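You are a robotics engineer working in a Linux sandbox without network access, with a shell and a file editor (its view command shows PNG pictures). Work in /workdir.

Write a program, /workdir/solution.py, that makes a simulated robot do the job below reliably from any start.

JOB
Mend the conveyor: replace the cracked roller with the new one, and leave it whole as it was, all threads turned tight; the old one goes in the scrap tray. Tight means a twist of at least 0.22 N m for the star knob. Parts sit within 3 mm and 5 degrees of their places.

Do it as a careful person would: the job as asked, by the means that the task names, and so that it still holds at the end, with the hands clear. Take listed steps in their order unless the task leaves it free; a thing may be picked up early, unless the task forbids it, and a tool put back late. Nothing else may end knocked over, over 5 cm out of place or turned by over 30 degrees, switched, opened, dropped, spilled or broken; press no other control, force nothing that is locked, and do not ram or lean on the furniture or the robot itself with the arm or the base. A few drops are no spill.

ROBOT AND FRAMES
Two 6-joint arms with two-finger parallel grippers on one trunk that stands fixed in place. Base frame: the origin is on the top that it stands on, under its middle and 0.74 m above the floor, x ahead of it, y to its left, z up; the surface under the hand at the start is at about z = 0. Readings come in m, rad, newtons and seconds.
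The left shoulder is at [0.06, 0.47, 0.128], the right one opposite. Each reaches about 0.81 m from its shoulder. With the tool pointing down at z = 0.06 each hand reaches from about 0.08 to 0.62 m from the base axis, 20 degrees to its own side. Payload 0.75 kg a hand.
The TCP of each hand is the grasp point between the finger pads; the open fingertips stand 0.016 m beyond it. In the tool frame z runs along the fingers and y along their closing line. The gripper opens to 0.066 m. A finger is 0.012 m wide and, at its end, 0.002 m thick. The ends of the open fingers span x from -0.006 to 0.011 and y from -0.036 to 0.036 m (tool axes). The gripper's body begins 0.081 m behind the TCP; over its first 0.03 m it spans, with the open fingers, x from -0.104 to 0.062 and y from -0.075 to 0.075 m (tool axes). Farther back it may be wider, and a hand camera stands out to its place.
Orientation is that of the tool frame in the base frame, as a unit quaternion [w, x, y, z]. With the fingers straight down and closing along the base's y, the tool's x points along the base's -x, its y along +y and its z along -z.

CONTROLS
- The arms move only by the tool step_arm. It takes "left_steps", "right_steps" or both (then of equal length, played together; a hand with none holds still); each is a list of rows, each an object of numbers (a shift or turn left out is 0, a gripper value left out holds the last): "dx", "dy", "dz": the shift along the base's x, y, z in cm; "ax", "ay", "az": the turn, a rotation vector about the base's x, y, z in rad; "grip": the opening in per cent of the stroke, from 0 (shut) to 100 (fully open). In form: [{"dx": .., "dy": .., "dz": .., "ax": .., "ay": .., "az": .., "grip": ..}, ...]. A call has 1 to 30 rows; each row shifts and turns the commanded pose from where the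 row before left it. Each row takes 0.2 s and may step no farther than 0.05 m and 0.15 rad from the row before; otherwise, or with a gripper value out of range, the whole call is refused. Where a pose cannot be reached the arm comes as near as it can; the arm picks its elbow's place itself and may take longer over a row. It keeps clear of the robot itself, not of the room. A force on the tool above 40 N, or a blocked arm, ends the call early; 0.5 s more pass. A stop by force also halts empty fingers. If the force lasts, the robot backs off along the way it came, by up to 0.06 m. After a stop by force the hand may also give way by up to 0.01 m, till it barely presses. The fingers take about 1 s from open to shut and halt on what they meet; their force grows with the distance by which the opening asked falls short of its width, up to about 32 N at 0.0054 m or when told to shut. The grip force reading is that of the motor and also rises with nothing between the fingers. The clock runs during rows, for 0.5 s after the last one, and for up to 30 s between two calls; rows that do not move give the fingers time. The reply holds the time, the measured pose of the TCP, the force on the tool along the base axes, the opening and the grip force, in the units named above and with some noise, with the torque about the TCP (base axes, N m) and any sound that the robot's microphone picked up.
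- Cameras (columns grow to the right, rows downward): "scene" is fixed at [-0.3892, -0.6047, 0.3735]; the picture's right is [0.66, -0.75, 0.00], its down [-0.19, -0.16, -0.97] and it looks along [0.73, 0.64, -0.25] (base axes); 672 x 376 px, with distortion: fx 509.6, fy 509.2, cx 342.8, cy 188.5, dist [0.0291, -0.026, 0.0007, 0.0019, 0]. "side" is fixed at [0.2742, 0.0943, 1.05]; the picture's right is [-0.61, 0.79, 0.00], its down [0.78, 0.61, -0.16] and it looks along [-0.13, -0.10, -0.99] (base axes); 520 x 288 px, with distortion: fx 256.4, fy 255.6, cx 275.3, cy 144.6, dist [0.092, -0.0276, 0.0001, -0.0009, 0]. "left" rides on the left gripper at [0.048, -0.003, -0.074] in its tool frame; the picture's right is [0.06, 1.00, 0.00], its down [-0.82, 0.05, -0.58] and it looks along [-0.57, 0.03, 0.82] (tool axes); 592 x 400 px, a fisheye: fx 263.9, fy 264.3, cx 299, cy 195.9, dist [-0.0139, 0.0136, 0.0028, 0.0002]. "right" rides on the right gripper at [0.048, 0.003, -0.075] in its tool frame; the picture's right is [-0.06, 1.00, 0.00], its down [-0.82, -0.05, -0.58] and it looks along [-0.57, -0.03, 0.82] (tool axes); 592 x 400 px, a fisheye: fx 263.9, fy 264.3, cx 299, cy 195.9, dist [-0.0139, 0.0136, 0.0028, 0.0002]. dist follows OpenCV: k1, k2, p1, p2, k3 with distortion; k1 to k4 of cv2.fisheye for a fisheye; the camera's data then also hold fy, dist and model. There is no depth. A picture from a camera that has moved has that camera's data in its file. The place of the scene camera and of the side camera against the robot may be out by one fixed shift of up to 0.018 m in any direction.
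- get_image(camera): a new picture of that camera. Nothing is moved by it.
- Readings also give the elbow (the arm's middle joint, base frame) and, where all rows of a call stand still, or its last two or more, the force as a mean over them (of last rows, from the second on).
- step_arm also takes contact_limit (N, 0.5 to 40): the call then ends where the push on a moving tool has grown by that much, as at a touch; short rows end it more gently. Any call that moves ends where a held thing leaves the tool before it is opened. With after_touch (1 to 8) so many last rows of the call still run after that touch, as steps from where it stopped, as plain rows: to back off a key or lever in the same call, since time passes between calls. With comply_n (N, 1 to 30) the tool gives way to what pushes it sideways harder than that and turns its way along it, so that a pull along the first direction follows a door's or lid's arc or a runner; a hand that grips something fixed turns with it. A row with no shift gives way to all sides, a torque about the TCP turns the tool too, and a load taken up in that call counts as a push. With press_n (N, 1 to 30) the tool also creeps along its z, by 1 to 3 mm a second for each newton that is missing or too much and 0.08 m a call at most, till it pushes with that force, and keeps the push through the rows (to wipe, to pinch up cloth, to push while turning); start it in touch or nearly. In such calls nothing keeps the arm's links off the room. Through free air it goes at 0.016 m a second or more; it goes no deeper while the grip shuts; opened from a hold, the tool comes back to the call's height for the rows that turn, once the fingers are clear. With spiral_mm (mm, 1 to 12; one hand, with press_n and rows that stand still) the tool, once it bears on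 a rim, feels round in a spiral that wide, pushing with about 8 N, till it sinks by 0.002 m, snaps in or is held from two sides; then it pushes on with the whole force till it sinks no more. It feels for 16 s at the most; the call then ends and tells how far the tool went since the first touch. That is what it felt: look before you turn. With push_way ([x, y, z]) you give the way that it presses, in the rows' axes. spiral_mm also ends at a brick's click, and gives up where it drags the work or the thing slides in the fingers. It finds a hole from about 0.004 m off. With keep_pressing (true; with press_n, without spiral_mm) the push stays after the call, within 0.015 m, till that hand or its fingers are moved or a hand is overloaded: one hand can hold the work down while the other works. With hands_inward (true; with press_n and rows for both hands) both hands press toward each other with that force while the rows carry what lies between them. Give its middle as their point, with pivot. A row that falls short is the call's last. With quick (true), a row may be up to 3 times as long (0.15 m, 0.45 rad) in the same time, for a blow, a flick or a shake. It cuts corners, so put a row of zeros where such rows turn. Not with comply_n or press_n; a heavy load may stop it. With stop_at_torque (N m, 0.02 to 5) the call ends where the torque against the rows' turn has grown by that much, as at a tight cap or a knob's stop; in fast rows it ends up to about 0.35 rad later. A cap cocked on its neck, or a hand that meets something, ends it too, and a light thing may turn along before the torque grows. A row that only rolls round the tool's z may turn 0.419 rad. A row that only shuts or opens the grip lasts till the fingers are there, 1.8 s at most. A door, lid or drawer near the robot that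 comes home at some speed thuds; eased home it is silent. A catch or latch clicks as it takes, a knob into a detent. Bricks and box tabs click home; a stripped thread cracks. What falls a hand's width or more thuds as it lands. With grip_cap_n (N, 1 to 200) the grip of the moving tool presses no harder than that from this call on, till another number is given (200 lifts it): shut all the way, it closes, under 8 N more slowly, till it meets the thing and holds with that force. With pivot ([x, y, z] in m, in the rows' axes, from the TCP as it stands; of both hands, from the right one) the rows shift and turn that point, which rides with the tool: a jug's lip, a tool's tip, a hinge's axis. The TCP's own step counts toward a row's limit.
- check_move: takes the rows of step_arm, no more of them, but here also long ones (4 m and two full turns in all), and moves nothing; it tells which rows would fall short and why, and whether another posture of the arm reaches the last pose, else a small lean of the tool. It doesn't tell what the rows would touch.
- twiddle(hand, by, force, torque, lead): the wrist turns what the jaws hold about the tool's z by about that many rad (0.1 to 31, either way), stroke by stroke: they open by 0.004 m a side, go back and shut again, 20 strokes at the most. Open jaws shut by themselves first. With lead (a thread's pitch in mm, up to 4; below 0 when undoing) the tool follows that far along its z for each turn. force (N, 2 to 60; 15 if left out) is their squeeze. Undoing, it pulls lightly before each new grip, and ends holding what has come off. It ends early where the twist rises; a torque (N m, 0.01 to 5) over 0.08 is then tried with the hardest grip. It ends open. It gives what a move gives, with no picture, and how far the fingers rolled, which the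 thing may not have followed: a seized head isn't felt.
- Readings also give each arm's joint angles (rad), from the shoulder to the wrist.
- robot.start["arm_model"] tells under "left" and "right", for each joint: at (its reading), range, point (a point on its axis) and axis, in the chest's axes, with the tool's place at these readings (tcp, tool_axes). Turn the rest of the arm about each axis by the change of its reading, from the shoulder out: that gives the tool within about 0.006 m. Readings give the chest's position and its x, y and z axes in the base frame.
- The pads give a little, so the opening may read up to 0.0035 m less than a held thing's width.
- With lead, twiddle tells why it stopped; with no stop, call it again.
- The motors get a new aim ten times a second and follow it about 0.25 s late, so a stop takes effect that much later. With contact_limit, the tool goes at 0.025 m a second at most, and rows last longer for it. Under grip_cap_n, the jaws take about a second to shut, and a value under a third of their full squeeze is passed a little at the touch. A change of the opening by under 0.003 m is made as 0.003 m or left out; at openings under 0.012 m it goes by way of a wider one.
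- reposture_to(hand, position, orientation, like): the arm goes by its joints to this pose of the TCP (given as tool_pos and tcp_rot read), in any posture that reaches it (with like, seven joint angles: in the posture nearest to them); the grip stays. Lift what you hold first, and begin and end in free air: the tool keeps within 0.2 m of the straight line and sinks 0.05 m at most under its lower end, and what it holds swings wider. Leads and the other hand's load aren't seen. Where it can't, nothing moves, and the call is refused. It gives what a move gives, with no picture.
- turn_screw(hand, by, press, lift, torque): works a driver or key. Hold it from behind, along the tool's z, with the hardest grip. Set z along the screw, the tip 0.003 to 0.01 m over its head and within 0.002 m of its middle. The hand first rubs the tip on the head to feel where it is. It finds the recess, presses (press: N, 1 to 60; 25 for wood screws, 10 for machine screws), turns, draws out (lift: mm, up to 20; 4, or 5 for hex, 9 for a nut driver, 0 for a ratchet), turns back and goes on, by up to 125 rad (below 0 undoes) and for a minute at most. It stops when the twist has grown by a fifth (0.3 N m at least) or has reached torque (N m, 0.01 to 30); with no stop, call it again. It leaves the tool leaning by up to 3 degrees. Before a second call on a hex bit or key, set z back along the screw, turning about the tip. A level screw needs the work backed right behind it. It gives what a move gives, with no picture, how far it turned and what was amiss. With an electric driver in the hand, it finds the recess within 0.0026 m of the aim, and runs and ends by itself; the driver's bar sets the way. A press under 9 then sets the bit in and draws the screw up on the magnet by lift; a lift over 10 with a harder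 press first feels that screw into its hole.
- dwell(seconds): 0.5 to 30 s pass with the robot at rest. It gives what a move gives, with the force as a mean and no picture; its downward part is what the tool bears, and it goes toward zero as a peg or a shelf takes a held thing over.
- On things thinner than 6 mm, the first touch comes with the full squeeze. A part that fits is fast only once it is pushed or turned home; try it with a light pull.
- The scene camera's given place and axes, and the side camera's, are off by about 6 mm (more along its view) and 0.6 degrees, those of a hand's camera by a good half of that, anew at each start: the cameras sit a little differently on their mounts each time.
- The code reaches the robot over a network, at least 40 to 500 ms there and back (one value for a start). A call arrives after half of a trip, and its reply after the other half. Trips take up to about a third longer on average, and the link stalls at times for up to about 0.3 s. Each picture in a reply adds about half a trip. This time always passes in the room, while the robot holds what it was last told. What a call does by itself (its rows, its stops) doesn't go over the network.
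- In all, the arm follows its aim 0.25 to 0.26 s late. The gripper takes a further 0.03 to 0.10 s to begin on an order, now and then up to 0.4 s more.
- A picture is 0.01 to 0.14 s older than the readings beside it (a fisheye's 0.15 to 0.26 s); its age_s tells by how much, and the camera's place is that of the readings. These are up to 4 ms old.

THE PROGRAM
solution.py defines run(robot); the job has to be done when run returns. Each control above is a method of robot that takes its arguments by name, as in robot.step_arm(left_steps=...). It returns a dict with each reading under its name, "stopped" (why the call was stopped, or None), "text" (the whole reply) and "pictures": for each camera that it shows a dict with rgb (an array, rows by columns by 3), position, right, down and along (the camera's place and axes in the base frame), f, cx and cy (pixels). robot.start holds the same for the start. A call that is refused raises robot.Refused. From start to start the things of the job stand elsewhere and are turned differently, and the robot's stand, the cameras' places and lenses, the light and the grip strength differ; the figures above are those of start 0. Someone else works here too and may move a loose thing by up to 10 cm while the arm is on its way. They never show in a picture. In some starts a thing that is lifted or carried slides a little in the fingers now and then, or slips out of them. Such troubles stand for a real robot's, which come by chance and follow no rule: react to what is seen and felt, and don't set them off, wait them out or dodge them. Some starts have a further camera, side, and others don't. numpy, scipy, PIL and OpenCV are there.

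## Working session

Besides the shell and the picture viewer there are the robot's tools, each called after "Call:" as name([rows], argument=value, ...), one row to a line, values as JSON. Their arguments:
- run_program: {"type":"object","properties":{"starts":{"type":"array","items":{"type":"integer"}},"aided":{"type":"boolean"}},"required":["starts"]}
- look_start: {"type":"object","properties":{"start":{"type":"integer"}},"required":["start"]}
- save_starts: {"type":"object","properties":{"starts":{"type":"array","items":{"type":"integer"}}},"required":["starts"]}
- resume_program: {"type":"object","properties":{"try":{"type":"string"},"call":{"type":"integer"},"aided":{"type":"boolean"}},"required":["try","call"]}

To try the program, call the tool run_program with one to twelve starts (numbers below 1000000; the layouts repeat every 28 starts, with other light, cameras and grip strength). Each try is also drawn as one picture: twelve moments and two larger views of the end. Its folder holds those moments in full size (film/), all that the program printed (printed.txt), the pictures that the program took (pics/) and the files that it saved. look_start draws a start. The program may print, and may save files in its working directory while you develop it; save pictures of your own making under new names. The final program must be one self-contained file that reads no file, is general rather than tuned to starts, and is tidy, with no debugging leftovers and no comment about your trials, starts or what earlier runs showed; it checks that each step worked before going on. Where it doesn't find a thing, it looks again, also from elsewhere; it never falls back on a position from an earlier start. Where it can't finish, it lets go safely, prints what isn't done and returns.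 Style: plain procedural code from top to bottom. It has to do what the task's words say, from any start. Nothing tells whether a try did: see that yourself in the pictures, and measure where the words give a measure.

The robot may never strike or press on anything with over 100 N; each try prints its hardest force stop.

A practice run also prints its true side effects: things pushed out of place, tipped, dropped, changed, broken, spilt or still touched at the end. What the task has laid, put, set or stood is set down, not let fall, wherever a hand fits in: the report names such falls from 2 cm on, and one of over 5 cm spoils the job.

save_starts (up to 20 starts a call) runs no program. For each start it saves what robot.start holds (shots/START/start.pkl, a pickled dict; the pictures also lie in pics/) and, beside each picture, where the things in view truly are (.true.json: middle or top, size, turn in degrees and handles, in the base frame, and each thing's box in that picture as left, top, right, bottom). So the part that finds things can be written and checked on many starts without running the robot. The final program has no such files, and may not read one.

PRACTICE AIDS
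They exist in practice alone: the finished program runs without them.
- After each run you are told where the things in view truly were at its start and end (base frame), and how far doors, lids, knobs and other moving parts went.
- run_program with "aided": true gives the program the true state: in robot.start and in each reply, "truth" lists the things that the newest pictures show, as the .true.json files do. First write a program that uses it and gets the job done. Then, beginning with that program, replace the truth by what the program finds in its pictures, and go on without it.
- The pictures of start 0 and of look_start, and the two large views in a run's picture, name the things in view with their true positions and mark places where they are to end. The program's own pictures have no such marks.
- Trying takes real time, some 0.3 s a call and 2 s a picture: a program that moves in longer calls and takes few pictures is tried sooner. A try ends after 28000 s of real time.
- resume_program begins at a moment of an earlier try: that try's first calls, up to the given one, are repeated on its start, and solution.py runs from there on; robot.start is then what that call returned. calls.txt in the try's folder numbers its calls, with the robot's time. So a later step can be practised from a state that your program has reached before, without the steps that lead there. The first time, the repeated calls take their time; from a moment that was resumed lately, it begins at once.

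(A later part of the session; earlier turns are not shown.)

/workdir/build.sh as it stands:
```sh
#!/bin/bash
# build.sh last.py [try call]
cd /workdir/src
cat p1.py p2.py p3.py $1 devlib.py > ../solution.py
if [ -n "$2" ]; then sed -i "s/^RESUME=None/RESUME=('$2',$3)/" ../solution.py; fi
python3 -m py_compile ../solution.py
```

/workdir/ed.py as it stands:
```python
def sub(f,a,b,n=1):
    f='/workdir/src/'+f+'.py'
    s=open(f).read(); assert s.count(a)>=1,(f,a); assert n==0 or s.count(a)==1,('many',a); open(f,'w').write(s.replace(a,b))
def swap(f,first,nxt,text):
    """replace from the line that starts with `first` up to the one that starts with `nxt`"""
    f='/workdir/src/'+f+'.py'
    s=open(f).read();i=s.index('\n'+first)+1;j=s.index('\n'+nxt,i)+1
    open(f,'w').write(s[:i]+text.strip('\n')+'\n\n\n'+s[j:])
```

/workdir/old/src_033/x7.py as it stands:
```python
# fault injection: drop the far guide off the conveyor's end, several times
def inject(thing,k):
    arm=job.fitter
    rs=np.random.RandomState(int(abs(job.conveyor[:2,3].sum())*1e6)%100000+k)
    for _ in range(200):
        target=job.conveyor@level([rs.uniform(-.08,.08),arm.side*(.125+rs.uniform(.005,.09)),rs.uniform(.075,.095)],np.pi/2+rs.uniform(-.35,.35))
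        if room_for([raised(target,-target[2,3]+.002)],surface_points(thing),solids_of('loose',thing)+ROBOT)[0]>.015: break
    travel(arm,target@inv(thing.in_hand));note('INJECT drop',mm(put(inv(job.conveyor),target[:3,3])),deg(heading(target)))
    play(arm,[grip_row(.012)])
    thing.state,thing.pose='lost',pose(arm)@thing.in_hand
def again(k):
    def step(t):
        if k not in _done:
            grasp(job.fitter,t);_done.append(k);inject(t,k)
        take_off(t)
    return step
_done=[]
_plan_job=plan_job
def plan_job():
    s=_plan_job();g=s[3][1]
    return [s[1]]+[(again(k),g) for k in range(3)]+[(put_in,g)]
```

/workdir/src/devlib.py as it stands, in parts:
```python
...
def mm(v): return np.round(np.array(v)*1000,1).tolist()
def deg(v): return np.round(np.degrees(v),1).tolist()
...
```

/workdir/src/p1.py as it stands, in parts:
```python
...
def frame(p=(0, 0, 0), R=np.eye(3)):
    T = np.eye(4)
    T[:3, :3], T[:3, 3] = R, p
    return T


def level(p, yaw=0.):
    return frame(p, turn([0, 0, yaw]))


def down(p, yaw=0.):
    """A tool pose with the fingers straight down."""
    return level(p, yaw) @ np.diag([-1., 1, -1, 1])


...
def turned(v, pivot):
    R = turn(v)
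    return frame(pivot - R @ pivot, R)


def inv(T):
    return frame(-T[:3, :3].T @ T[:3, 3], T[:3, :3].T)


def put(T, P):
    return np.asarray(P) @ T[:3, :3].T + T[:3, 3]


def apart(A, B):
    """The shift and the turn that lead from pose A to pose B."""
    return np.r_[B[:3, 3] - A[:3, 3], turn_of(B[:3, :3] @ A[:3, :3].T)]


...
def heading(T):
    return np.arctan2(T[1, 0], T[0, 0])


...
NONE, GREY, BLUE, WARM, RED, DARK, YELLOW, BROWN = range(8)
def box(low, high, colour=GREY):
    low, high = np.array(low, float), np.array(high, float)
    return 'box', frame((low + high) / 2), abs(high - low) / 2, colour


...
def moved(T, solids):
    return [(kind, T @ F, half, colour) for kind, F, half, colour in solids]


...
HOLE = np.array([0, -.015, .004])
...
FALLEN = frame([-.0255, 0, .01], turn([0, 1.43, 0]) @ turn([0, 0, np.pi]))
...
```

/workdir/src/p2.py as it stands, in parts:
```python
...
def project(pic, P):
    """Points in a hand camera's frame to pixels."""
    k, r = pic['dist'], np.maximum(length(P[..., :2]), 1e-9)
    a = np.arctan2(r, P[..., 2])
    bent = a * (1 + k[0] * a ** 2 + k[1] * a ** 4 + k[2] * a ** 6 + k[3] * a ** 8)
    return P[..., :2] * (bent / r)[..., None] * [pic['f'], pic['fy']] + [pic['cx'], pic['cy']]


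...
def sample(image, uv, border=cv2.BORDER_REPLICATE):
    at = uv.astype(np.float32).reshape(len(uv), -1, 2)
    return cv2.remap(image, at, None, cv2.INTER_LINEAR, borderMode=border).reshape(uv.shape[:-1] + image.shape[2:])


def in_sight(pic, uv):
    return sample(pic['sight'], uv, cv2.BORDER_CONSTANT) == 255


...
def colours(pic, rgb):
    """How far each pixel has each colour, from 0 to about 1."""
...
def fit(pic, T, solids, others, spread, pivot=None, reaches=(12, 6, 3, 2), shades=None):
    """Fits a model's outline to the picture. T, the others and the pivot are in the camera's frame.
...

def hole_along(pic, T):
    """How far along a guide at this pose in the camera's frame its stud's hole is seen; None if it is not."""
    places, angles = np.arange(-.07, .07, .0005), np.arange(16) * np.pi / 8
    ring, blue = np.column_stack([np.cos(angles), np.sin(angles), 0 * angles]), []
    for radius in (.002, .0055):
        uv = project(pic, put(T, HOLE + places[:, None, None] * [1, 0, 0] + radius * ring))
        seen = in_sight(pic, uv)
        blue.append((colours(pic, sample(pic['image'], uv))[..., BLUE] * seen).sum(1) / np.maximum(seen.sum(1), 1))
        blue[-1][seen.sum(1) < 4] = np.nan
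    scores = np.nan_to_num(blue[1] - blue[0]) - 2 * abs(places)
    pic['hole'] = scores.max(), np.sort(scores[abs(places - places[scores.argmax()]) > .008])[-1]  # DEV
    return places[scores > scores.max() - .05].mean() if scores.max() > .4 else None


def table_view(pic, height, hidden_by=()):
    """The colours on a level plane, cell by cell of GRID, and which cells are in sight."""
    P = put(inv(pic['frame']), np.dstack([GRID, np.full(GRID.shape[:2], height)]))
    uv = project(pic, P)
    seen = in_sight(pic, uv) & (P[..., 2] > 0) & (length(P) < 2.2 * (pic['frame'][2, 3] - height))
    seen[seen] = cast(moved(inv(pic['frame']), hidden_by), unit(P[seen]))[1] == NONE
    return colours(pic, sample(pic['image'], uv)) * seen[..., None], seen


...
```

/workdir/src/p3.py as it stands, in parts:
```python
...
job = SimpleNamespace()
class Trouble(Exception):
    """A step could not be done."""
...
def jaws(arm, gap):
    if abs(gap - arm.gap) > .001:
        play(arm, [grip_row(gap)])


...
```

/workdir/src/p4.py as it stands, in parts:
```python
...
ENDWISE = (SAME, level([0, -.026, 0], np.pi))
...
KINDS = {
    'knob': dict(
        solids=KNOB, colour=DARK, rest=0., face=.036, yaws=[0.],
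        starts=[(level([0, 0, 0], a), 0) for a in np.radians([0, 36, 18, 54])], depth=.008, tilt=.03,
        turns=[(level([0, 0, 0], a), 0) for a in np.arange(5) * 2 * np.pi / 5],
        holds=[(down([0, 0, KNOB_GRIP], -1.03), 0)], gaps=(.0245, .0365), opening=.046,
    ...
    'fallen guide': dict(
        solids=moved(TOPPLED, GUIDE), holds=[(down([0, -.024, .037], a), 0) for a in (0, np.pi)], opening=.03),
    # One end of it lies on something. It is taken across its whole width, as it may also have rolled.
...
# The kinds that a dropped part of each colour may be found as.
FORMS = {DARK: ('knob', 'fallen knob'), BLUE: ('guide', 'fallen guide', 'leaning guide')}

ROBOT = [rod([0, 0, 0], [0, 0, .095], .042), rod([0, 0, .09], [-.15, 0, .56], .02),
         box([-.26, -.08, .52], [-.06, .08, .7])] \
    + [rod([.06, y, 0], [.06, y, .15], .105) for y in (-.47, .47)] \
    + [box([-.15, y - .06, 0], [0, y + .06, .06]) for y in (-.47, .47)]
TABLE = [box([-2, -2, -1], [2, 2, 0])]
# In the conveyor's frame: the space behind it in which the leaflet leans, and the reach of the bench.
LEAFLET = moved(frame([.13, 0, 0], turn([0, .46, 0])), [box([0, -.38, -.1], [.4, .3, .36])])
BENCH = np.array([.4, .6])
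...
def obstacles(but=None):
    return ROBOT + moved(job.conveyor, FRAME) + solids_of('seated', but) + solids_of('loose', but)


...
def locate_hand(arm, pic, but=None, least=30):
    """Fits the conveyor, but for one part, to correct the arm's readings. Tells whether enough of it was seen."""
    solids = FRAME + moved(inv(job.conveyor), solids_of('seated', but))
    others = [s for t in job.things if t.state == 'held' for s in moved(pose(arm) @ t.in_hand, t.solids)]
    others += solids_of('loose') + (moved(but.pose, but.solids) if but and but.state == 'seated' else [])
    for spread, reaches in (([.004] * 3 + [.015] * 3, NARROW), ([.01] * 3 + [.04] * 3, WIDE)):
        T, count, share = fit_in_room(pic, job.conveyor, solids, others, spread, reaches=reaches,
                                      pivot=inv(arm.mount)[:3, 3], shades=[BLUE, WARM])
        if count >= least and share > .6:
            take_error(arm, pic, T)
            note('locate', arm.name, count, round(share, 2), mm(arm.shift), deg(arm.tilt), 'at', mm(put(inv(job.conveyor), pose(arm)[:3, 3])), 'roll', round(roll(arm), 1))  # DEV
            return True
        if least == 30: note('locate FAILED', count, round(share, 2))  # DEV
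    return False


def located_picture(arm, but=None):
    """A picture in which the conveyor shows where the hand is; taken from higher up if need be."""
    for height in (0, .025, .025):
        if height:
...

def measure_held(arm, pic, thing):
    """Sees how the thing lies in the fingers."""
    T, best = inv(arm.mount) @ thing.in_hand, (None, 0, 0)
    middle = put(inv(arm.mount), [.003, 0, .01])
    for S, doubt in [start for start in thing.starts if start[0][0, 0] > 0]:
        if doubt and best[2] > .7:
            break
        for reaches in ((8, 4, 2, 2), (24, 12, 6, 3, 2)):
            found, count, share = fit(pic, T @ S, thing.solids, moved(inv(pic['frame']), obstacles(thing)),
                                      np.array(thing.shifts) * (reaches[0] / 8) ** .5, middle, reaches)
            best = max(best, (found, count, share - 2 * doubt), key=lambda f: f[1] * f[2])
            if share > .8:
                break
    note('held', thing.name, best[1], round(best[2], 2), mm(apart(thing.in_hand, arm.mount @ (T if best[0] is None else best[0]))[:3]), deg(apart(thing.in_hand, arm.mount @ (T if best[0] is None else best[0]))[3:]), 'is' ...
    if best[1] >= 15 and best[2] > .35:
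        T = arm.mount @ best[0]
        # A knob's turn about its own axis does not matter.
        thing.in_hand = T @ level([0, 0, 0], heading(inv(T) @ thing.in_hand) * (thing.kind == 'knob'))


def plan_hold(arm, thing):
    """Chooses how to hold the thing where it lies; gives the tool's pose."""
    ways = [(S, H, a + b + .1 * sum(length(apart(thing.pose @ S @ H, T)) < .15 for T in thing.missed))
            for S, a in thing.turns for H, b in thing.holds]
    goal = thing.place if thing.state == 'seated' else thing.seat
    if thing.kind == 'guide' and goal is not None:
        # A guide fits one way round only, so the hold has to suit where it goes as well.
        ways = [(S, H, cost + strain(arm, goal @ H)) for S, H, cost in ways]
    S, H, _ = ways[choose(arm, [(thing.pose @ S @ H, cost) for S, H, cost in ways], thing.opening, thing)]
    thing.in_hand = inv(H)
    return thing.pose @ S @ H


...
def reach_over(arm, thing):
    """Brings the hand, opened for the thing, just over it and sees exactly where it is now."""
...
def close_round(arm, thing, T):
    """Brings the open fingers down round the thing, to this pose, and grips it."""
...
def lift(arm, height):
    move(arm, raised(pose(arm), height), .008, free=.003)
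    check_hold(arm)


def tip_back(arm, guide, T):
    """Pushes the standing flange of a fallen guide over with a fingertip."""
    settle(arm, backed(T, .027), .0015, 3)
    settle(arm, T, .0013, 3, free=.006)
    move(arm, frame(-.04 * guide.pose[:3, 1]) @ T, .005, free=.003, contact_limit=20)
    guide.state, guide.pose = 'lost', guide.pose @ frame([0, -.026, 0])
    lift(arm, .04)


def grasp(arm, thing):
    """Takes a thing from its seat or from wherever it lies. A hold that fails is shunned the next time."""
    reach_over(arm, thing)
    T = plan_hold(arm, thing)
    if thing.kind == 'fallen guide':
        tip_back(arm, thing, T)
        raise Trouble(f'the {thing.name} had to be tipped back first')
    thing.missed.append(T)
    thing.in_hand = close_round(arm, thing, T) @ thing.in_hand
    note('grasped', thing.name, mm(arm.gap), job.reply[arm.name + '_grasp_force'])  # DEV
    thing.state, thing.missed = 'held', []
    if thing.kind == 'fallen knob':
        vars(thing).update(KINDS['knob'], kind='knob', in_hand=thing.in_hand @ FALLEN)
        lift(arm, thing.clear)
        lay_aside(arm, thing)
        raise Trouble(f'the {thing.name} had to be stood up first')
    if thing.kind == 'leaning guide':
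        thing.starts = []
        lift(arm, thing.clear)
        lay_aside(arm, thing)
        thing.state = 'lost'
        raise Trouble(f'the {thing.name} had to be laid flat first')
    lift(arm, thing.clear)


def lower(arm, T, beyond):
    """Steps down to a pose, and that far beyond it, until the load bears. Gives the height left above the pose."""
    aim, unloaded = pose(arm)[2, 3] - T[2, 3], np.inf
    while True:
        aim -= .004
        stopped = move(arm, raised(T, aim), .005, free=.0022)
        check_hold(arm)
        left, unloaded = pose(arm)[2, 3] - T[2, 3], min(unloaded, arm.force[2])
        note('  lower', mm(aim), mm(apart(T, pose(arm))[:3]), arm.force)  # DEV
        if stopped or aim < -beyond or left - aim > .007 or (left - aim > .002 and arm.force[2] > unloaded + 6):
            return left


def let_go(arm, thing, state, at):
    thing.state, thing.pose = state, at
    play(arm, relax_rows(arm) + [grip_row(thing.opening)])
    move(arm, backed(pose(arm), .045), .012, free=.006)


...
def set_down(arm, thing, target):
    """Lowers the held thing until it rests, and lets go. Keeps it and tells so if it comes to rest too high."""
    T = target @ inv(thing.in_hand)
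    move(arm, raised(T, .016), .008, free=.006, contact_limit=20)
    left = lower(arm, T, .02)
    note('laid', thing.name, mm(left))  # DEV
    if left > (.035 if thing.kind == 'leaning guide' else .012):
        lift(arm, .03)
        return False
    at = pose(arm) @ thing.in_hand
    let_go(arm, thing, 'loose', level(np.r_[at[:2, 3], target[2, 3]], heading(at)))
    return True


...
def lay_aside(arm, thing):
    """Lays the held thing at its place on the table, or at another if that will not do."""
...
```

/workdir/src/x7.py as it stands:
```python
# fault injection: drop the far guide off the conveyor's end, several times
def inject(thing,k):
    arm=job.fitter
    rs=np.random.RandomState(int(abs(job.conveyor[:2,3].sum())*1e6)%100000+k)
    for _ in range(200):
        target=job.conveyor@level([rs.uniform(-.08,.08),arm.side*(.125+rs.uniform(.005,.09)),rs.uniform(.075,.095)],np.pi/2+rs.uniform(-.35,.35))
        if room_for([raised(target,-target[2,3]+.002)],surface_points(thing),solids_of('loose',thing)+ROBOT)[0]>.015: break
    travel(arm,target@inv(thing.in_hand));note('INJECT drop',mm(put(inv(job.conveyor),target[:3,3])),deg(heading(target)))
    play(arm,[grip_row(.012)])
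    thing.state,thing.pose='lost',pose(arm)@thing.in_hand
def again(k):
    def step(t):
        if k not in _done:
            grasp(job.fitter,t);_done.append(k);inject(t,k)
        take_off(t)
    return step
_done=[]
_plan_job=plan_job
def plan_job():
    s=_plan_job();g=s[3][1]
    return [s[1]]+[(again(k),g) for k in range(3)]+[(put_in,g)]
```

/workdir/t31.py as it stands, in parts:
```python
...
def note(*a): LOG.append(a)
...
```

```bash
cd /workdir && python3 - <<'E'
from ed import *
swap('p2','def hole_along','def table_view','''def slid_to_hole(pic, T):
    """A guide's pose in the camera's frame, slid along the guide to where its stud's hole is seen, if it is."""
    places, angles = np.arange(-.07, .07, .0005), np.arange(16) * np.pi / 8
    ring, blue = np.column_stack([np.cos(angles), np.sin(angles), 0 * angles]), []
    for radius in (.002, .0055):
        uv = project(pic, put(T, HOLE + places[:, None, None] * [1, 0, 0] + radius * ring))
        seen = in_sight(pic, uv)
        share = (colours(pic, sample(pic['image'], uv))[..., BLUE] * seen).sum(1) / np.maximum(seen.sum(1), 1)
        blue.append(np.where(seen.sum(1) > 3, share, np.nan))
    scores = np.nan_to_num(blue[1] - blue[0]) - 2 * abs(places)
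    pic['hole'] = round(scores.max(), 2), round(1000 * places[scores > scores.max() - .05].mean(), 1)  # DEV
    return T @ frame([places[scores > scores.max() - .05].mean(), 0, 0]) if scores.max() > .35 else T
''')
swap('p4','def measure_held','def plan_hold','''def measure_held(arm, pic, thing):
    """Sees how the thing lies in the fingers."""
    T, best = inv(arm.mount) @ thing.in_hand, (None, 0, 0)
    middle, others = put(inv(arm.mount), [.003, 0, .01]), moved(inv(pic['frame']), obstacles(thing))
    if thing.kind == 'guide':
        T = slid_to_hole(pic, T)
    for reaches in ((8, 4, 2, 2), (24, 12, 6, 3, 2)):
        spread = np.array(thing.shifts) * (reaches[0] / 8) ** .5
        best = max(best, fit(pic, T, thing.solids, others, spread, middle, reaches), key=lambda f: f[1] * f[2])
        if best[2] > .8:
            break
    note('held', thing.name, best[1], round(best[2], 2), mm(apart(thing.in_hand, arm.mount @ (T if best[0] is None else best[0]))[:3]), deg(apart(thing.in_hand, arm.mount @ (T if best[0] is None else best[0]))[3:]), pic.get('hole', ''), 'is', mm((arm.mount @ (T if best[0] is None else best[0]))[:3, 3]))  # DEV
    if best[1] >= 15 and best[2] > .35:
        T = arm.mount @ best[0]
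        # A knob's turn about its own axis does not matter.
        thing.in_hand = T @ level([0, 0, 0], heading(inv(T) @ thing.in_hand) * (thing.kind == 'knob'))
''')
sub('p4',"""        return False
    thing.pose = level(T[:3, 3], heading(T))
""","""        return False
    if thing.kind == 'guide':
        T = pic['frame'] @ slid_to_hole(pic, inv(pic['frame']) @ T)
        note('  hole', pic['hole'])  # DEV
    thing.pose = level(T[:3, 3], heading(T))
""")
swap('p4','def tip_back','def lower','''def grasp(arm, thing):
    """Takes a thing from its seat or from wherever it lies. A hold that fails is shunned the next time."""
    reach_over(arm, thing)
    T = plan_hold(arm, thing)
    thing.missed.append(T)
    thing.in_hand = close_round(arm, thing, T) @ thing.in_hand
    note('grasped', thing.name, mm(arm.gap), job.reply[arm.name + '_grasp_force'])  # DEV
    thing.state, thing.missed = 'held', []
    lift(arm, thing.clear)
    if thing.kind == 'fallen knob':
        thing.in_hand = thing.in_hand @ FALLEN
    if thing.kind in RIGHTING:
        vars(thing).update(RIGHTING[thing.kind])
        lay_aside(arm, thing)
        thing.state = 'lost'
        raise Trouble(f'the {thing.name} had to be righted first')
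''')
sub('p4',"""holds=[(down([0, -.024, .037], a), 0) for a in (0, np.pi)], opening=.03),""","""holds=[(down([0, -.024, .034], a), 0) for a in (0, np.pi)]),""")
sub('p4',"""'leaning guide')}
""","""'leaning guide')}
# What changes once it is in the fingers, so that it is laid down the right way up. A fallen guide is let go leaning
# beyond its balance. A leaning guide may be anywhere between the jaws.
RIGHTING = {
    'fallen knob': dict(KINDS['knob'], kind='knob'),
    'fallen guide': dict(opening=.013, turns=[(S @ turned([.82, 0, 0], np.array([0, -.026, 0])), 0) for S in ENDWISE]),
    'leaning guide': dict(solids=[box([-.13, -.043, 0], [.13, .019, .03])]),
}
""")
E
grep -n "fallen knob\|thing.clear" src/p4.py | head -20; sed -n 20,72p src/p4.py
```

```text
28:    'fallen knob': dict(
59:FORMS = {DARK: ('knob', 'fallen knob'), BLUE: ('guide', 'fallen guide', 'leaning guide')}
63:    'fallen knob': dict(KINDS['knob'], kind='knob'),
602:    lift(arm, thing.clear)
603:    if thing.kind == 'fallen knob':
711:    travel(arm, raised(target, thing.clear + .02) @ inv(thing.in_hand))
714:        settle(arm, raised(target, thing.clear + .004) @ inv(thing.in_hand), .002, 3)
717:        settle(arm, raised(T, thing.clear), .0007, free=.006)
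728:        lift(arm, thing.clear + .004 - left)
#   rim, clear       the heights over its seat at which it bears on the rim and at which it is clear
KINDS = {
    'knob': dict(
        solids=KNOB, colour=DARK, rest=0., face=.036, yaws=[0.],
        starts=[(level([0, 0, 0], a), 0) for a in np.radians([0, 36, 18, 54])], depth=.008, tilt=.03,
        turns=[(level([0, 0, 0], a), 0) for a in np.arange(5) * 2 * np.pi / 5],
        holds=[(down([0, 0, KNOB_GRIP], -1.03), 0)], gaps=(.0245, .0365), opening=.046,
        shifts=[.002, .002, .002, .025, .025, .3], rim=.006, clear=.019),
    'fallen knob': dict(
        solids=moved(FALLEN, KNOB), face=.015, yaws=np.radians(range(0, 360, 20)),
        starts=[(SAME, 0), (level([0, 0, 0], np.pi), 0)], turns=[(SAME, 0)],
        holds=[(frame([.01, 0, .0165], turn([0, b, 0])) @ down([0, 0, .008], a), 0)
               for a in (0, np.pi) for b in (.65, .5)]),
    'guide': dict(
        solids=GUIDE, colour=BLUE, rest=0., face=.008, yaws=np.radians(range(0, 180, 5)),
        starts=[(frame([x, 0, 0]) @ S, .12 * (x != 0)) for x in (0, -.02, .02, -.04, .04, -.06, .06) for S in ENDWISE],
        depth=.0003, tilt=.03, turns=[(SAME, 0)],
        holds=[(down([0, 0, .029], a) @ frame([-.012, 0, 0]), 0) for a in (0, np.pi)], gaps=(.0015, .0094),
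        opening=.022, shifts=[.004, .0003, .003, .003, .04, .01], rim=.016, clear=.021),
    'fallen guide': dict(
        solids=moved(TOPPLED, GUIDE), holds=[(down([0, -.024, .034], a), 0) for a in (0, np.pi)]),
    # One end of it lies on something. It is taken across its whole width, as it may also have rolled.
    'leaning guide': dict(
        face=.03, depth=.01, tilt=.15, gaps=(.0015, .045), opening=.06,
        starts=[(frame([0, 0, .125 * abs(b)], turn([0, b, 0])) @ S, .1) for b in (-.3, .3, -.15, .15) for S in ENDWISE],
        holds=[(down([x, -.012, .012], a), .1 * abs(x)) for x in (0, -.02, .02, -.04, .04) for a in (0, np.pi)]),
    'roller': dict(
        solids=ROLLER, colour=WARM, rest=ROLLER_RADIUS, face=.02, yaws=np.radians(range(0, 180, 10)),
        starts=[(SAME, 0)], depth=.008, tilt=.03, turns=TILTS,
        holds=[(down([x, 0, .008]), 4 * abs(x)) for x in (0, -.015, .015)], gaps=(.025, .037), opening=.041,
        shifts=[.005, .0015, .003, 1e-4, .06, .03], rim=.008, clear=.024),
    'tray': dict(
        solids=TRAY, colour=RED, rest=0., face=.02, yaws=np.radians(range(0, 180, 10)),
        starts=[(SAME, 0)], depth=.008, tilt=.03),
    'cradle': dict(
        solids=CRADLE, colour=BROWN, rest=0., face=.008, yaws=np.radians(range(0, 180, 15)),
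        starts=[(SAME, 0)], tilt=.03),
}
# The kinds that a dropped part of each colour may be found as.
FORMS = {DARK: ('knob', 'fallen knob'), BLUE: ('guide', 'fallen guide', 'leaning guide')}
# What changes once it is in the fingers, so that it is laid down the right way up. A fallen guide is let go leaning
# beyond its balance. A leaning guide may be anywhere between the jaws.
RIGHTING = {
    'fallen knob': dict(KINDS['knob'], kind='knob'),
    'fallen guide': dict(opening=.013, turns=[(S @ turned([.82, 0, 0], np.array([0, -.026, 0])), 0) for S in ENDWISE]),
    'leaning guide': dict(solids=[box([-.13, -.043, 0], [.13, .019, .03])]),
}

ROBOT = [rod([0, 0, 0], [0, 0, .095], .042), rod([0, 0, .09], [-.15, 0, .56], .02),
         box([-.26, -.08, .52], [-.06, .08, .7])] \
    + [rod([.06, y, 0], [.06, y, .15], .105) for y in (-.47, .47)] \
    + [box([-.15, y - .06, 0], [0, y + .06, .06]) for y in (-.47, .47)]
TABLE = [box([-2, -2, -1], [2, 2, 0])]
```

```bash
cd /workdir && python3 - <<'E'
from ed import *
sub('p4',"""        lay_aside(arm, thing)
        thing.state = 'lost'
        raise Trouble(f'the {thing.name} had to be righted""","""        lay_aside(arm, thing)
        raise Trouble(f'the {thing.name} had to be righted""")
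sub('p4',"""    let_go(arm, thing, 'loose', level(np.r_[at[:2, 3], target[2, 3]], heading(at)))
""","""    at = level(np.r_[at[:2, 3], target[2, 3]], heading(at))
    let_go(arm, thing, 'lost' if thing.kind in RIGHTING else 'loose', at)
""")
E
sed -i 's/for k in range(3)\]/for k in range(2)]/' src/x7.py; ./build.sh "p4.py x7.py"
```

```text
(no output)
```

Call:
run_program(starts=[144,152,154,157,167,146])

```text
start 144: the program ran to its end; ended at 365 s after 176 calls; force stops 0; side effects: none; picture: runs/035_start144/film.png
truly, at the start (base frame, m): yellow roller middle [0.18, 0.07, 0.046], turned -90.0 degrees; yellow roller middle [0.18, 0.01, 0.046], turned -90.0 degrees; new roller middle [0.055, -0.194, 0.016], turned 137.0 degrees; yellow roller middle [0.18, -0.11, 0.046], turned -90.0 degrees; side guide middle [0.25, -0.02, 0.063], turned -90.0 degrees; side guide middle [0.11, -0.02, 0.063], turned 90.0 degrees; star knob middle [0.252, -0.021, 0.075], turned -90.0 degrees; star knob middle [0.108, -0.021, 0.075], turned -90.0 degrees; cracked roller middle [0.18, -0.05, 0.046], turned -90.0 degrees; scrap top [0.246, 0.254, 0.004], turned -97.0 degrees; leaflet middle [0.467, -0.084, 0.133], turned -93.0 degrees; scrap tray middle [0.246, 0.254, 0.018], turned -97.0 degrees
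truly, at the end (base frame, m): yellow roller middle [0.18, 0.07, 0.046], turned -90.0 degrees; yellow roller middle [0.18, 0.01, 0.046], turned -90.0 degrees; new roller middle [0.055, -0.194, 0.016], turned 137.0 degrees; yellow roller middle [0.18, -0.11, 0.045], turned -90.0 degrees; side guide middle [0.25, -0.02, 0.063], turned -90.0 degrees; side guide middle [0.11, -0.02, 0.063], turned 90.0 degrees; star knob middle [0.328, -0.513, 0.021], turned -3.0 degrees; star knob middle [0.108, -0.021, 0.075], turned -90.0 degrees; cracked roller middle [0.18, -0.05, 0.046], turned -90.0 degrees; scrap top [0.246, 0.254, 0.004], turned -97.0 degrees; scrap tray middle [0.246, 0.254, 0.018], turned -97.0 degrees; leaflet middle [0.467, -0.084, 0.133], turned -93.0 degrees
The conveyor is mended.
real 548 cpu 81 pics 22

start 152: the program ran to its end; ended at 605 s after 236 calls; force stops 0; side effects: none; picture: runs/035_start152/film.png
truly, at the start (base frame, m): yellow roller middle [0.33, -0.03, 0.046], turned -90.0 degrees; yellow roller middle [0.33, -0.09, 0.046], turned -90.0 degrees; new roller middle [0.483, -0.194, 0.016], turned -3.0 degrees; yellow roller middle [0.33, -0.21, 0.046], turned -90.0 degrees; side guide middle [0.4, -0.12, 0.063], turned -90.0 degrees; side guide middle [0.26, -0.12, 0.063], turned 90.0 degrees; star knob middle [0.402, -0.121, 0.075], turned -90.0 degrees; star knob middle [0.258, -0.121, 0.075], turned -90.0 degrees; cracked roller middle [0.33, -0.15, 0.046], turned -90.0 degrees; scrap top [0.303, 0.165, 0.004], turned -80.0 degrees; scrap tray middle [0.303, 0.165, 0.018], turned -80.0 degrees; leaflet middle [0.632, -0.198, 0.133], turned -91.0 degrees
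truly, at the end (base frame, m): yellow roller middle [0.33, -0.03, 0.046], turned -90.0 degrees; yellow roller middle [0.33, -0.09, 0.046], turned -90.0 degrees; new roller middle [0.52, -0.189, 0.016], turned -177.0 degrees; yellow roller middle [0.33, -0.21, 0.046], turned -90.0 degrees; side guide middle [0.468, -0.263, 0.003], turned -86.0 degrees; side guide middle [0.26, -0.12, 0.063], turned 90.0 degrees; star knob middle [0.399, -0.427, 0.021], turned 13.0 degrees; star knob middle [0.258, -0.121, 0.075], turned -90.0 degrees; cracked roller middle [0.33, -0.15, 0.046], turned -90.0 degrees; scrap top [0.303, 0.165, 0.004], turned -80.0 degrees; scrap tray middle [0.303, 0.165, 0.018], turned -80.0 degrees; leaflet middle [0.632, -0.198, 0.133], turned -91.0 degrees
Given up: the far guide is not in the fingers. Not done: step far guide, put in far guide
real 835 cpu 206 pics 31

start 154: the program ran to its end; ended at 472 s after 239 calls; force stops 0; side effects: none; picture: runs/035_start154/film.png
truly, at the start (base frame, m): yellow roller middle [0.23, 0.12, 0.046], turned -90.0 degrees; yellow roller middle [0.23, 0.06, 0.046], turned -90.0 degrees; new roller middle [0.282, -0.156, 0.016], turned 78.0 degrees; yellow roller middle [0.23, -0.06, 0.046], turned -90.0 degrees; side guide middle [0.3, 0.03, 0.063], turned -90.0 degrees; side guide middle [0.16, 0.03, 0.063], turned 90.0 degrees; star knob middle [0.302, 0.029, 0.075], turned -90.0 degrees; star knob middle [0.158, 0.029, 0.075], turned -90.0 degrees; cracked roller middle [0.23, 0.0, 0.046], turned -90.0 degrees; scrap top [0.399, 0.3, 0.004], turned -60.0 degrees; leaflet middle [0.504, -0.056, 0.133], turned -93.0 degrees; scrap tray middle [0.399, 0.3, 0.018], turned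 -60.0 degrees
truly, at the end (base frame, m): yellow roller middle [0.23, 0.12, 0.045], turned -90.0 degrees; yellow roller middle [0.23, 0.06, 0.046], turned -90.0 degrees; new roller middle [0.282, -0.156, 0.016], turned 78.0 degrees; yellow roller middle [0.23, -0.06, 0.046], turned -90.0 degrees; side guide middle [0.3, 0.03, 0.063], turned -90.0 degrees; side guide middle [0.16, 0.03, 0.063], turned 90.0 degrees; star knob middle [0.31, 0.225, 0.021], turned -31.0 degrees; star knob middle [0.158, 0.029, 0.075], turned -90.0 degrees; cracked roller middle [0.23, 0.0, 0.046], turned -90.0 degrees; scrap top [0.399, 0.3, 0.004], turned -60.0 degrees; scrap tray middle [0.399, 0.3, 0.018], turned -60.0 degrees; leaflet middle [0.504, -0.056, 0.133], turned -93.0 degrees
The conveyor is mended.
real 679 cpu 86 pics 28

start 157: the program ran to its end; ended at 400 s after 212 calls; force stops 0; side effects: none; picture: runs/035_start157/film.png
truly, at the start (base frame, m): yellow roller middle [0.28, 0.12, 0.046], turned -90.0 degrees; yellow roller middle [0.28, 0.06, 0.046], turned -90.0 degrees; new roller middle [0.374, -0.306, 0.016], turned 46.0 degrees; yellow roller middle [0.28, -0.06, 0.046], turned -90.0 degrees; side guide middle [0.35, 0.03, 0.063], turned -90.0 degrees; side guide middle [0.21, 0.03, 0.063], turned 90.0 degrees; star knob middle [0.352, 0.029, 0.075], turned -90.0 degrees; star knob middle [0.208, 0.029, 0.075], turned -90.0 degrees; cracked roller middle [0.28, 0.0, 0.046], turned -90.0 degrees; scrap top [0.329, 0.35, 0.004], turned -80.0 degrees; leaflet middle [0.545, 0.044, 0.133], turned -91.0 degrees; scrap tray middle [0.329, 0.35, 0.018], turned -80.0 degrees
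truly, at the end (base frame, m): yellow roller middle [0.28, 0.12, 0.046], turned -90.0 degrees; yellow roller middle [0.28, 0.06, 0.046], turned -90.0 degrees; new roller middle [0.374, -0.306, 0.016], turned 46.0 degrees; yellow roller middle [0.28, -0.06, 0.046], turned -90.0 degrees; side guide middle [0.35, 0.03, 0.063], turned -90.0 degrees; side guide middle [0.21, 0.03, 0.063], turned 90.0 degrees; star knob middle [0.239, 0.279, 0.021], turned -33.0 degrees; star knob middle [0.208, 0.029, 0.075], turned -90.0 degrees; cracked roller middle [0.28, 0.0, 0.046], turned -90.0 degrees; scrap top [0.329, 0.35, 0.004], turned -80.0 degrees; scrap tray middle [0.329, 0.35, 0.018], turned -80.0 degrees; leaflet middle [0.545, 0.044, 0.133], turned -91.0 degrees
The conveyor is mended.
real 592 cpu 64 pics 25

start 167: the program ran to its end; ended at 366 s after 217 calls; force stops 0; side effects: none; picture: runs/035_start167/film.png
truly, at the start (base frame, m): yellow roller middle [0.23, -0.03, 0.046], turned -90.0 degrees; yellow roller middle [0.23, -0.09, 0.046], turned -90.0 degrees; new roller middle [0.078, -0.142, 0.016], turned -6.0 degrees; yellow roller middle [0.23, -0.21, 0.046], turned -90.0 degrees; side guide middle [0.3, -0.12, 0.063], turned -90.0 degrees; side guide middle [0.16, -0.12, 0.063], turned 90.0 degrees; star knob middle [0.302, -0.121, 0.075], turned -90.0 degrees; star knob middle [0.158, -0.121, 0.075], turned -90.0 degrees; cracked roller middle [0.23, -0.15, 0.046], turned -90.0 degrees; scrap top [0.417, 0.15, 0.004], turned -102.0 degrees; leaflet middle [0.471, -0.184, 0.133], turned -94.0 degrees; scrap tray middle [0.417, 0.15, 0.018], turned -102.0 degrees
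truly, at the end (base frame, m): yellow roller middle [0.23, -0.03, 0.046], turned -90.0 degrees; yellow roller middle [0.23, -0.09, 0.046], turned -90.0 degrees; new roller middle [0.078, -0.142, 0.016], turned -6.0 degrees; yellow roller middle [0.23, -0.21, 0.045], turned -90.0 degrees; side guide middle [0.3, -0.12, 0.063], turned -90.0 degrees; side guide middle [0.16, -0.12, 0.063], turned 90.0 degrees; star knob middle [0.38, -0.594, 0.021], turned 4.0 degrees; star knob middle [0.158, -0.121, 0.075], turned -90.0 degrees; cracked roller middle [0.23, -0.15, 0.046], turned -90.0 degrees; scrap top [0.417, 0.15, 0.004], turned -102.0 degrees; leaflet middle [0.471, -0.184, 0.133], turned -94.0 degrees; scrap tray middle [0.417, 0.15, 0.018], turned -102.0 degrees
The conveyor is mended.
real 523 cpu 65 pics 27

start 146: the program ran to its end; ended at 411 s after 209 calls; force stops 1, the hardest at 44 N; side effects: none; picture: runs/035_start146/film.png
truly, at the start (base frame, m): yellow roller middle [0.18, 0.12, 0.046], turned -90.0 degrees; yellow roller middle [0.18, 0.06, 0.046], turned -90.0 degrees; new roller middle [0.242, -0.268, 0.016], turned 58.0 degrees; yellow roller middle [0.18, -0.06, 0.046], turned -90.0 degrees; side guide middle [0.25, 0.03, 0.063], turned -90.0 degrees; side guide middle [0.11, 0.03, 0.063], turned 90.0 degrees; star knob middle [0.252, 0.029, 0.075], turned -90.0 degrees; star knob middle [0.108, 0.029, 0.075], turned -90.0 degrees; cracked roller middle [0.18, 0.0, 0.046], turned -90.0 degrees; scrap top [0.235, 0.351, 0.004], turned -121.0 degrees; leaflet middle [0.43, -0.06, 0.133], turned -93.0 degrees; scrap tray middle [0.235, 0.351, 0.018], turned -121.0 degrees
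truly, at the end (base frame, m): yellow roller middle [0.18, 0.12, 0.045], turned -90.0 degrees; yellow roller middle [0.18, 0.06, 0.046], turned -90.0 degrees; new roller middle [0.242, -0.268, 0.016], turned 58.0 degrees; yellow roller middle [0.18, -0.06, 0.046], turned -90.0 degrees; side guide middle [0.25, 0.03, 0.063], turned -90.0 degrees; side guide middle [0.11, 0.03, 0.063], turned 90.0 degrees; star knob middle [-0.086, 0.199, 0.021], turned 49.0 degrees; star knob middle [0.108, 0.029, 0.075], turned -90.0 degrees; cracked roller middle [0.18, 0.0, 0.046], turned -90.0 degrees; scrap top [0.232, 0.353, 0.004], turned -122.0 degrees; scrap tray middle [0.232, 0.353, 0.018], turned -122.0 degrees; leaflet middle [0.43, -0.06, 0.133], turned -93.0 degrees
The conveyor is mended.
real 601 cpu 74 pics 24
```

```bash
cd /workdir; for s in 144 152 154 157 167 146; do echo == $s; awk '$1>36' runs/035_start$s/o.txt | grep -E "INJECT|TROUBLE|grasped|laid far g|STOP.*(force on|blocked|left the)|home|PLACE|SHORT|SOUND" | cut -c1-120 | head -16; done; grep -h "hole\|held far guide" runs/035_start167/o.txt | cut -c1-140
```

```text
== 144
80 175.0 grasped far guide 3.2 32.5
84 181.7 INJECT drop [76.5, -132.0, 88.8] 108.7
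101 209.3 grasped far guide 3.2 33.0
105 215.3 INJECT drop [63.2, -192.4, 90.0] 106.0
122 280.3 grasped far guide 27.4 32.3
133 295.8 laid far guide 4.2
135 299.2 TROUBLE the far guide had to be righted first
151 328.8 grasped far guide 3.2 33.1
169 353.4 home far guide 0.4 [0.7, -0.2, 0.4]
== 152
84 189.3 grasped far guide 3.2 32.6
88 196.0 INJECT drop [71.7, -143.2, 89.2] 90.8
105 254.1 TROUBLE the far guide is not in the fingers
125 311.8 TROUBLE the far guide is not in the fingers
142 365.2 TROUBLE the far guide is not in the fingers
160 418.4 TROUBLE the far guide is not in the fingers
180 476.0 TROUBLE the far guide is not in the fingers
200 527.1 TROUBLE the far guide is not in the fingers
215 555.1 TROUBLE the far guide is not in the fingers
231 595.5 TROUBLE the far guide is not in the fingers
== 154
90 188.0 grasped far guide 3.4 32.7
95 195.7 INJECT drop [-17.7, 160.4, 85.5] 105.8
110 233.5 grasped far guide 29.3 32.6
121 249.8 laid far guide 4.8
123 253.3 TROUBLE the far guide had to be righted first
139 283.4 grasped far guide 3.4 33.0
144 292.0 INJECT drop [-32.4, 179.8, 78.9] 76.9
156 331.8 grasped far guide 3.4 33.5
165 345.3 laid far guide 17.8
167 349.3 TROUBLE the far guide had to be righted first
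183 381.8 grasped far guide 3.8 33.3
194 398.1 laid far guide 4.2
196 401.3 TROUBLE the far guide had to be righted first
213 434.3 grasped far guide 3.4 33.1
232 460.1 home far guide -0.1 [0.4, -0.7, -0.1]
== 157
85 176.9 grasped far guide 3.2 32.2
90 185.1 INJECT drop [-77.9, 130.2, 88.2] 105.9
110 218.4 grasped far guide 3.7 32.9
121 237.6 laid far guide 2.0
123 240.8 TROUBLE the far guide had to be righted first
141 276.5 grasped far guide 3.2 33.3
146 294.9 INJECT drop [-78.9, 141.9, 88.0] 105.6
165 328.5 grasped far guide 3.7 33.2
168 332.7 STOP stopped in row 3 (left hand): the held thing left the tool; the commanded pose is now the measured one [ 
169 333.7 TROUBLE the far guide has left the fingers
186 363.7 grasped far guide 3.2 33.4
205 387.7 home far guide -1.3 [0.5, 0.1, -1.3]
== 167
86 165.8 grasped far guide 3.2 33.0
90 172.1 INJECT drop [70.6, -171.0, 92.3] 104.7
104 198.0 grasped far guide 30.2 33.1
114 210.3 laid far guide 8.0
116 213.5 TROUBLE the far guide had to be righted first
133 241.6 grasped far guide 3.2 32.9
137 247.5 INJECT drop [60.1, -152.0, 89.8] 102.0
149 272.9 grasped far guide 29.8 32.3
159 285.6 laid far guide 6.1
161 288.8 TROUBLE the far guide had to be righted first
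191 334.1 grasped far guide 3.2 33.1
211 357.2 home far guide 0.2 [-0.0, -0.7, 0.2]
== 146
84 176.9 grasped far guide 3.1 33.2
89 185.0 INJECT drop [-60.9, 155.9, 88.3] 100.1
106 227.7 grasped far guide 29.6 33.2
118 243.7 laid far guide 0.6
120 247.2 TROUBLE the far guide had to be righted first
136 276.2 grasped far guide 3.1 32.6
141 285.4 INJECT drop [70.3, 133.3, 84.8] 77.1
154 316.2 grasped far guide 28.9 33.2
166 340.6 STOP stopped in row 3 (left hand): the force on the tool passed its limit at 44 N (the readings are from after
167 341.5 laid far guide 6.2
169 344.9 TROUBLE the far guide had to be righted first
186 379.3 grasped far guide 3.1 32.6
203 401.7 home far guide 0.8 [0.7, -0.1, 0.7]
110 204.6 held far guide 0 0 [-0.0, 0.0, -0.0] [-0.0, -0.0, 0.0]  is [-0.2, -12.0, 11.5]
124 231.1   hole (np.float64(0.98), np.float64(-0.2))
129 235.9   hole (np.float64(0.97), np.float64(-0.2))
155 279.9 held far guide 0 0 [-0.0, 0.0, -0.0] [-0.0, 0.0, 0.0]  is [20.2, -12.0, 12.0]
169 306.6   hole (np.float64(0.97), np.float64(0.0))
174 311.4   hole (np.float64(1.0), np.float64(0.0))
179 318.4   hole (np.float64(1.0), np.float64(0.0))
182 323.6   hole (np.float64(0.99), np.float64(-0.2))
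187 328.4   hole (np.float64(0.81), np.float64(0.8))
196 342.0 held far guide 183 0.99 [-2.8, -0.1, -0.7] [0.0, 0.3, 0.1] (np.float64(0.99), np.float64(2.8)) is [8.2, -0.1, 28.6]
200 345.6 held far guide 178 0.96 [0.1, 0.1, -0.2] [0.0, 0.1, 0.0] (np.float64(0.98), np.float64(-0.5)) is [8.3, -0.1, 28.4]
```

```bash
cd /workdir && cp -r src old/src_035 && sed -i "s/pic\['hole'\] = round(scores.max(), 2), round(1000 \* places\[scores > scores.max() - .05\].mean(), 1)/pic['hole'] = np.round([scores.max(), 1000 * places[scores > scores.max() - .05].mean()], 2).tolist()/" src/p2.py && ./build.sh p4.py
```

```text
(no output)
```

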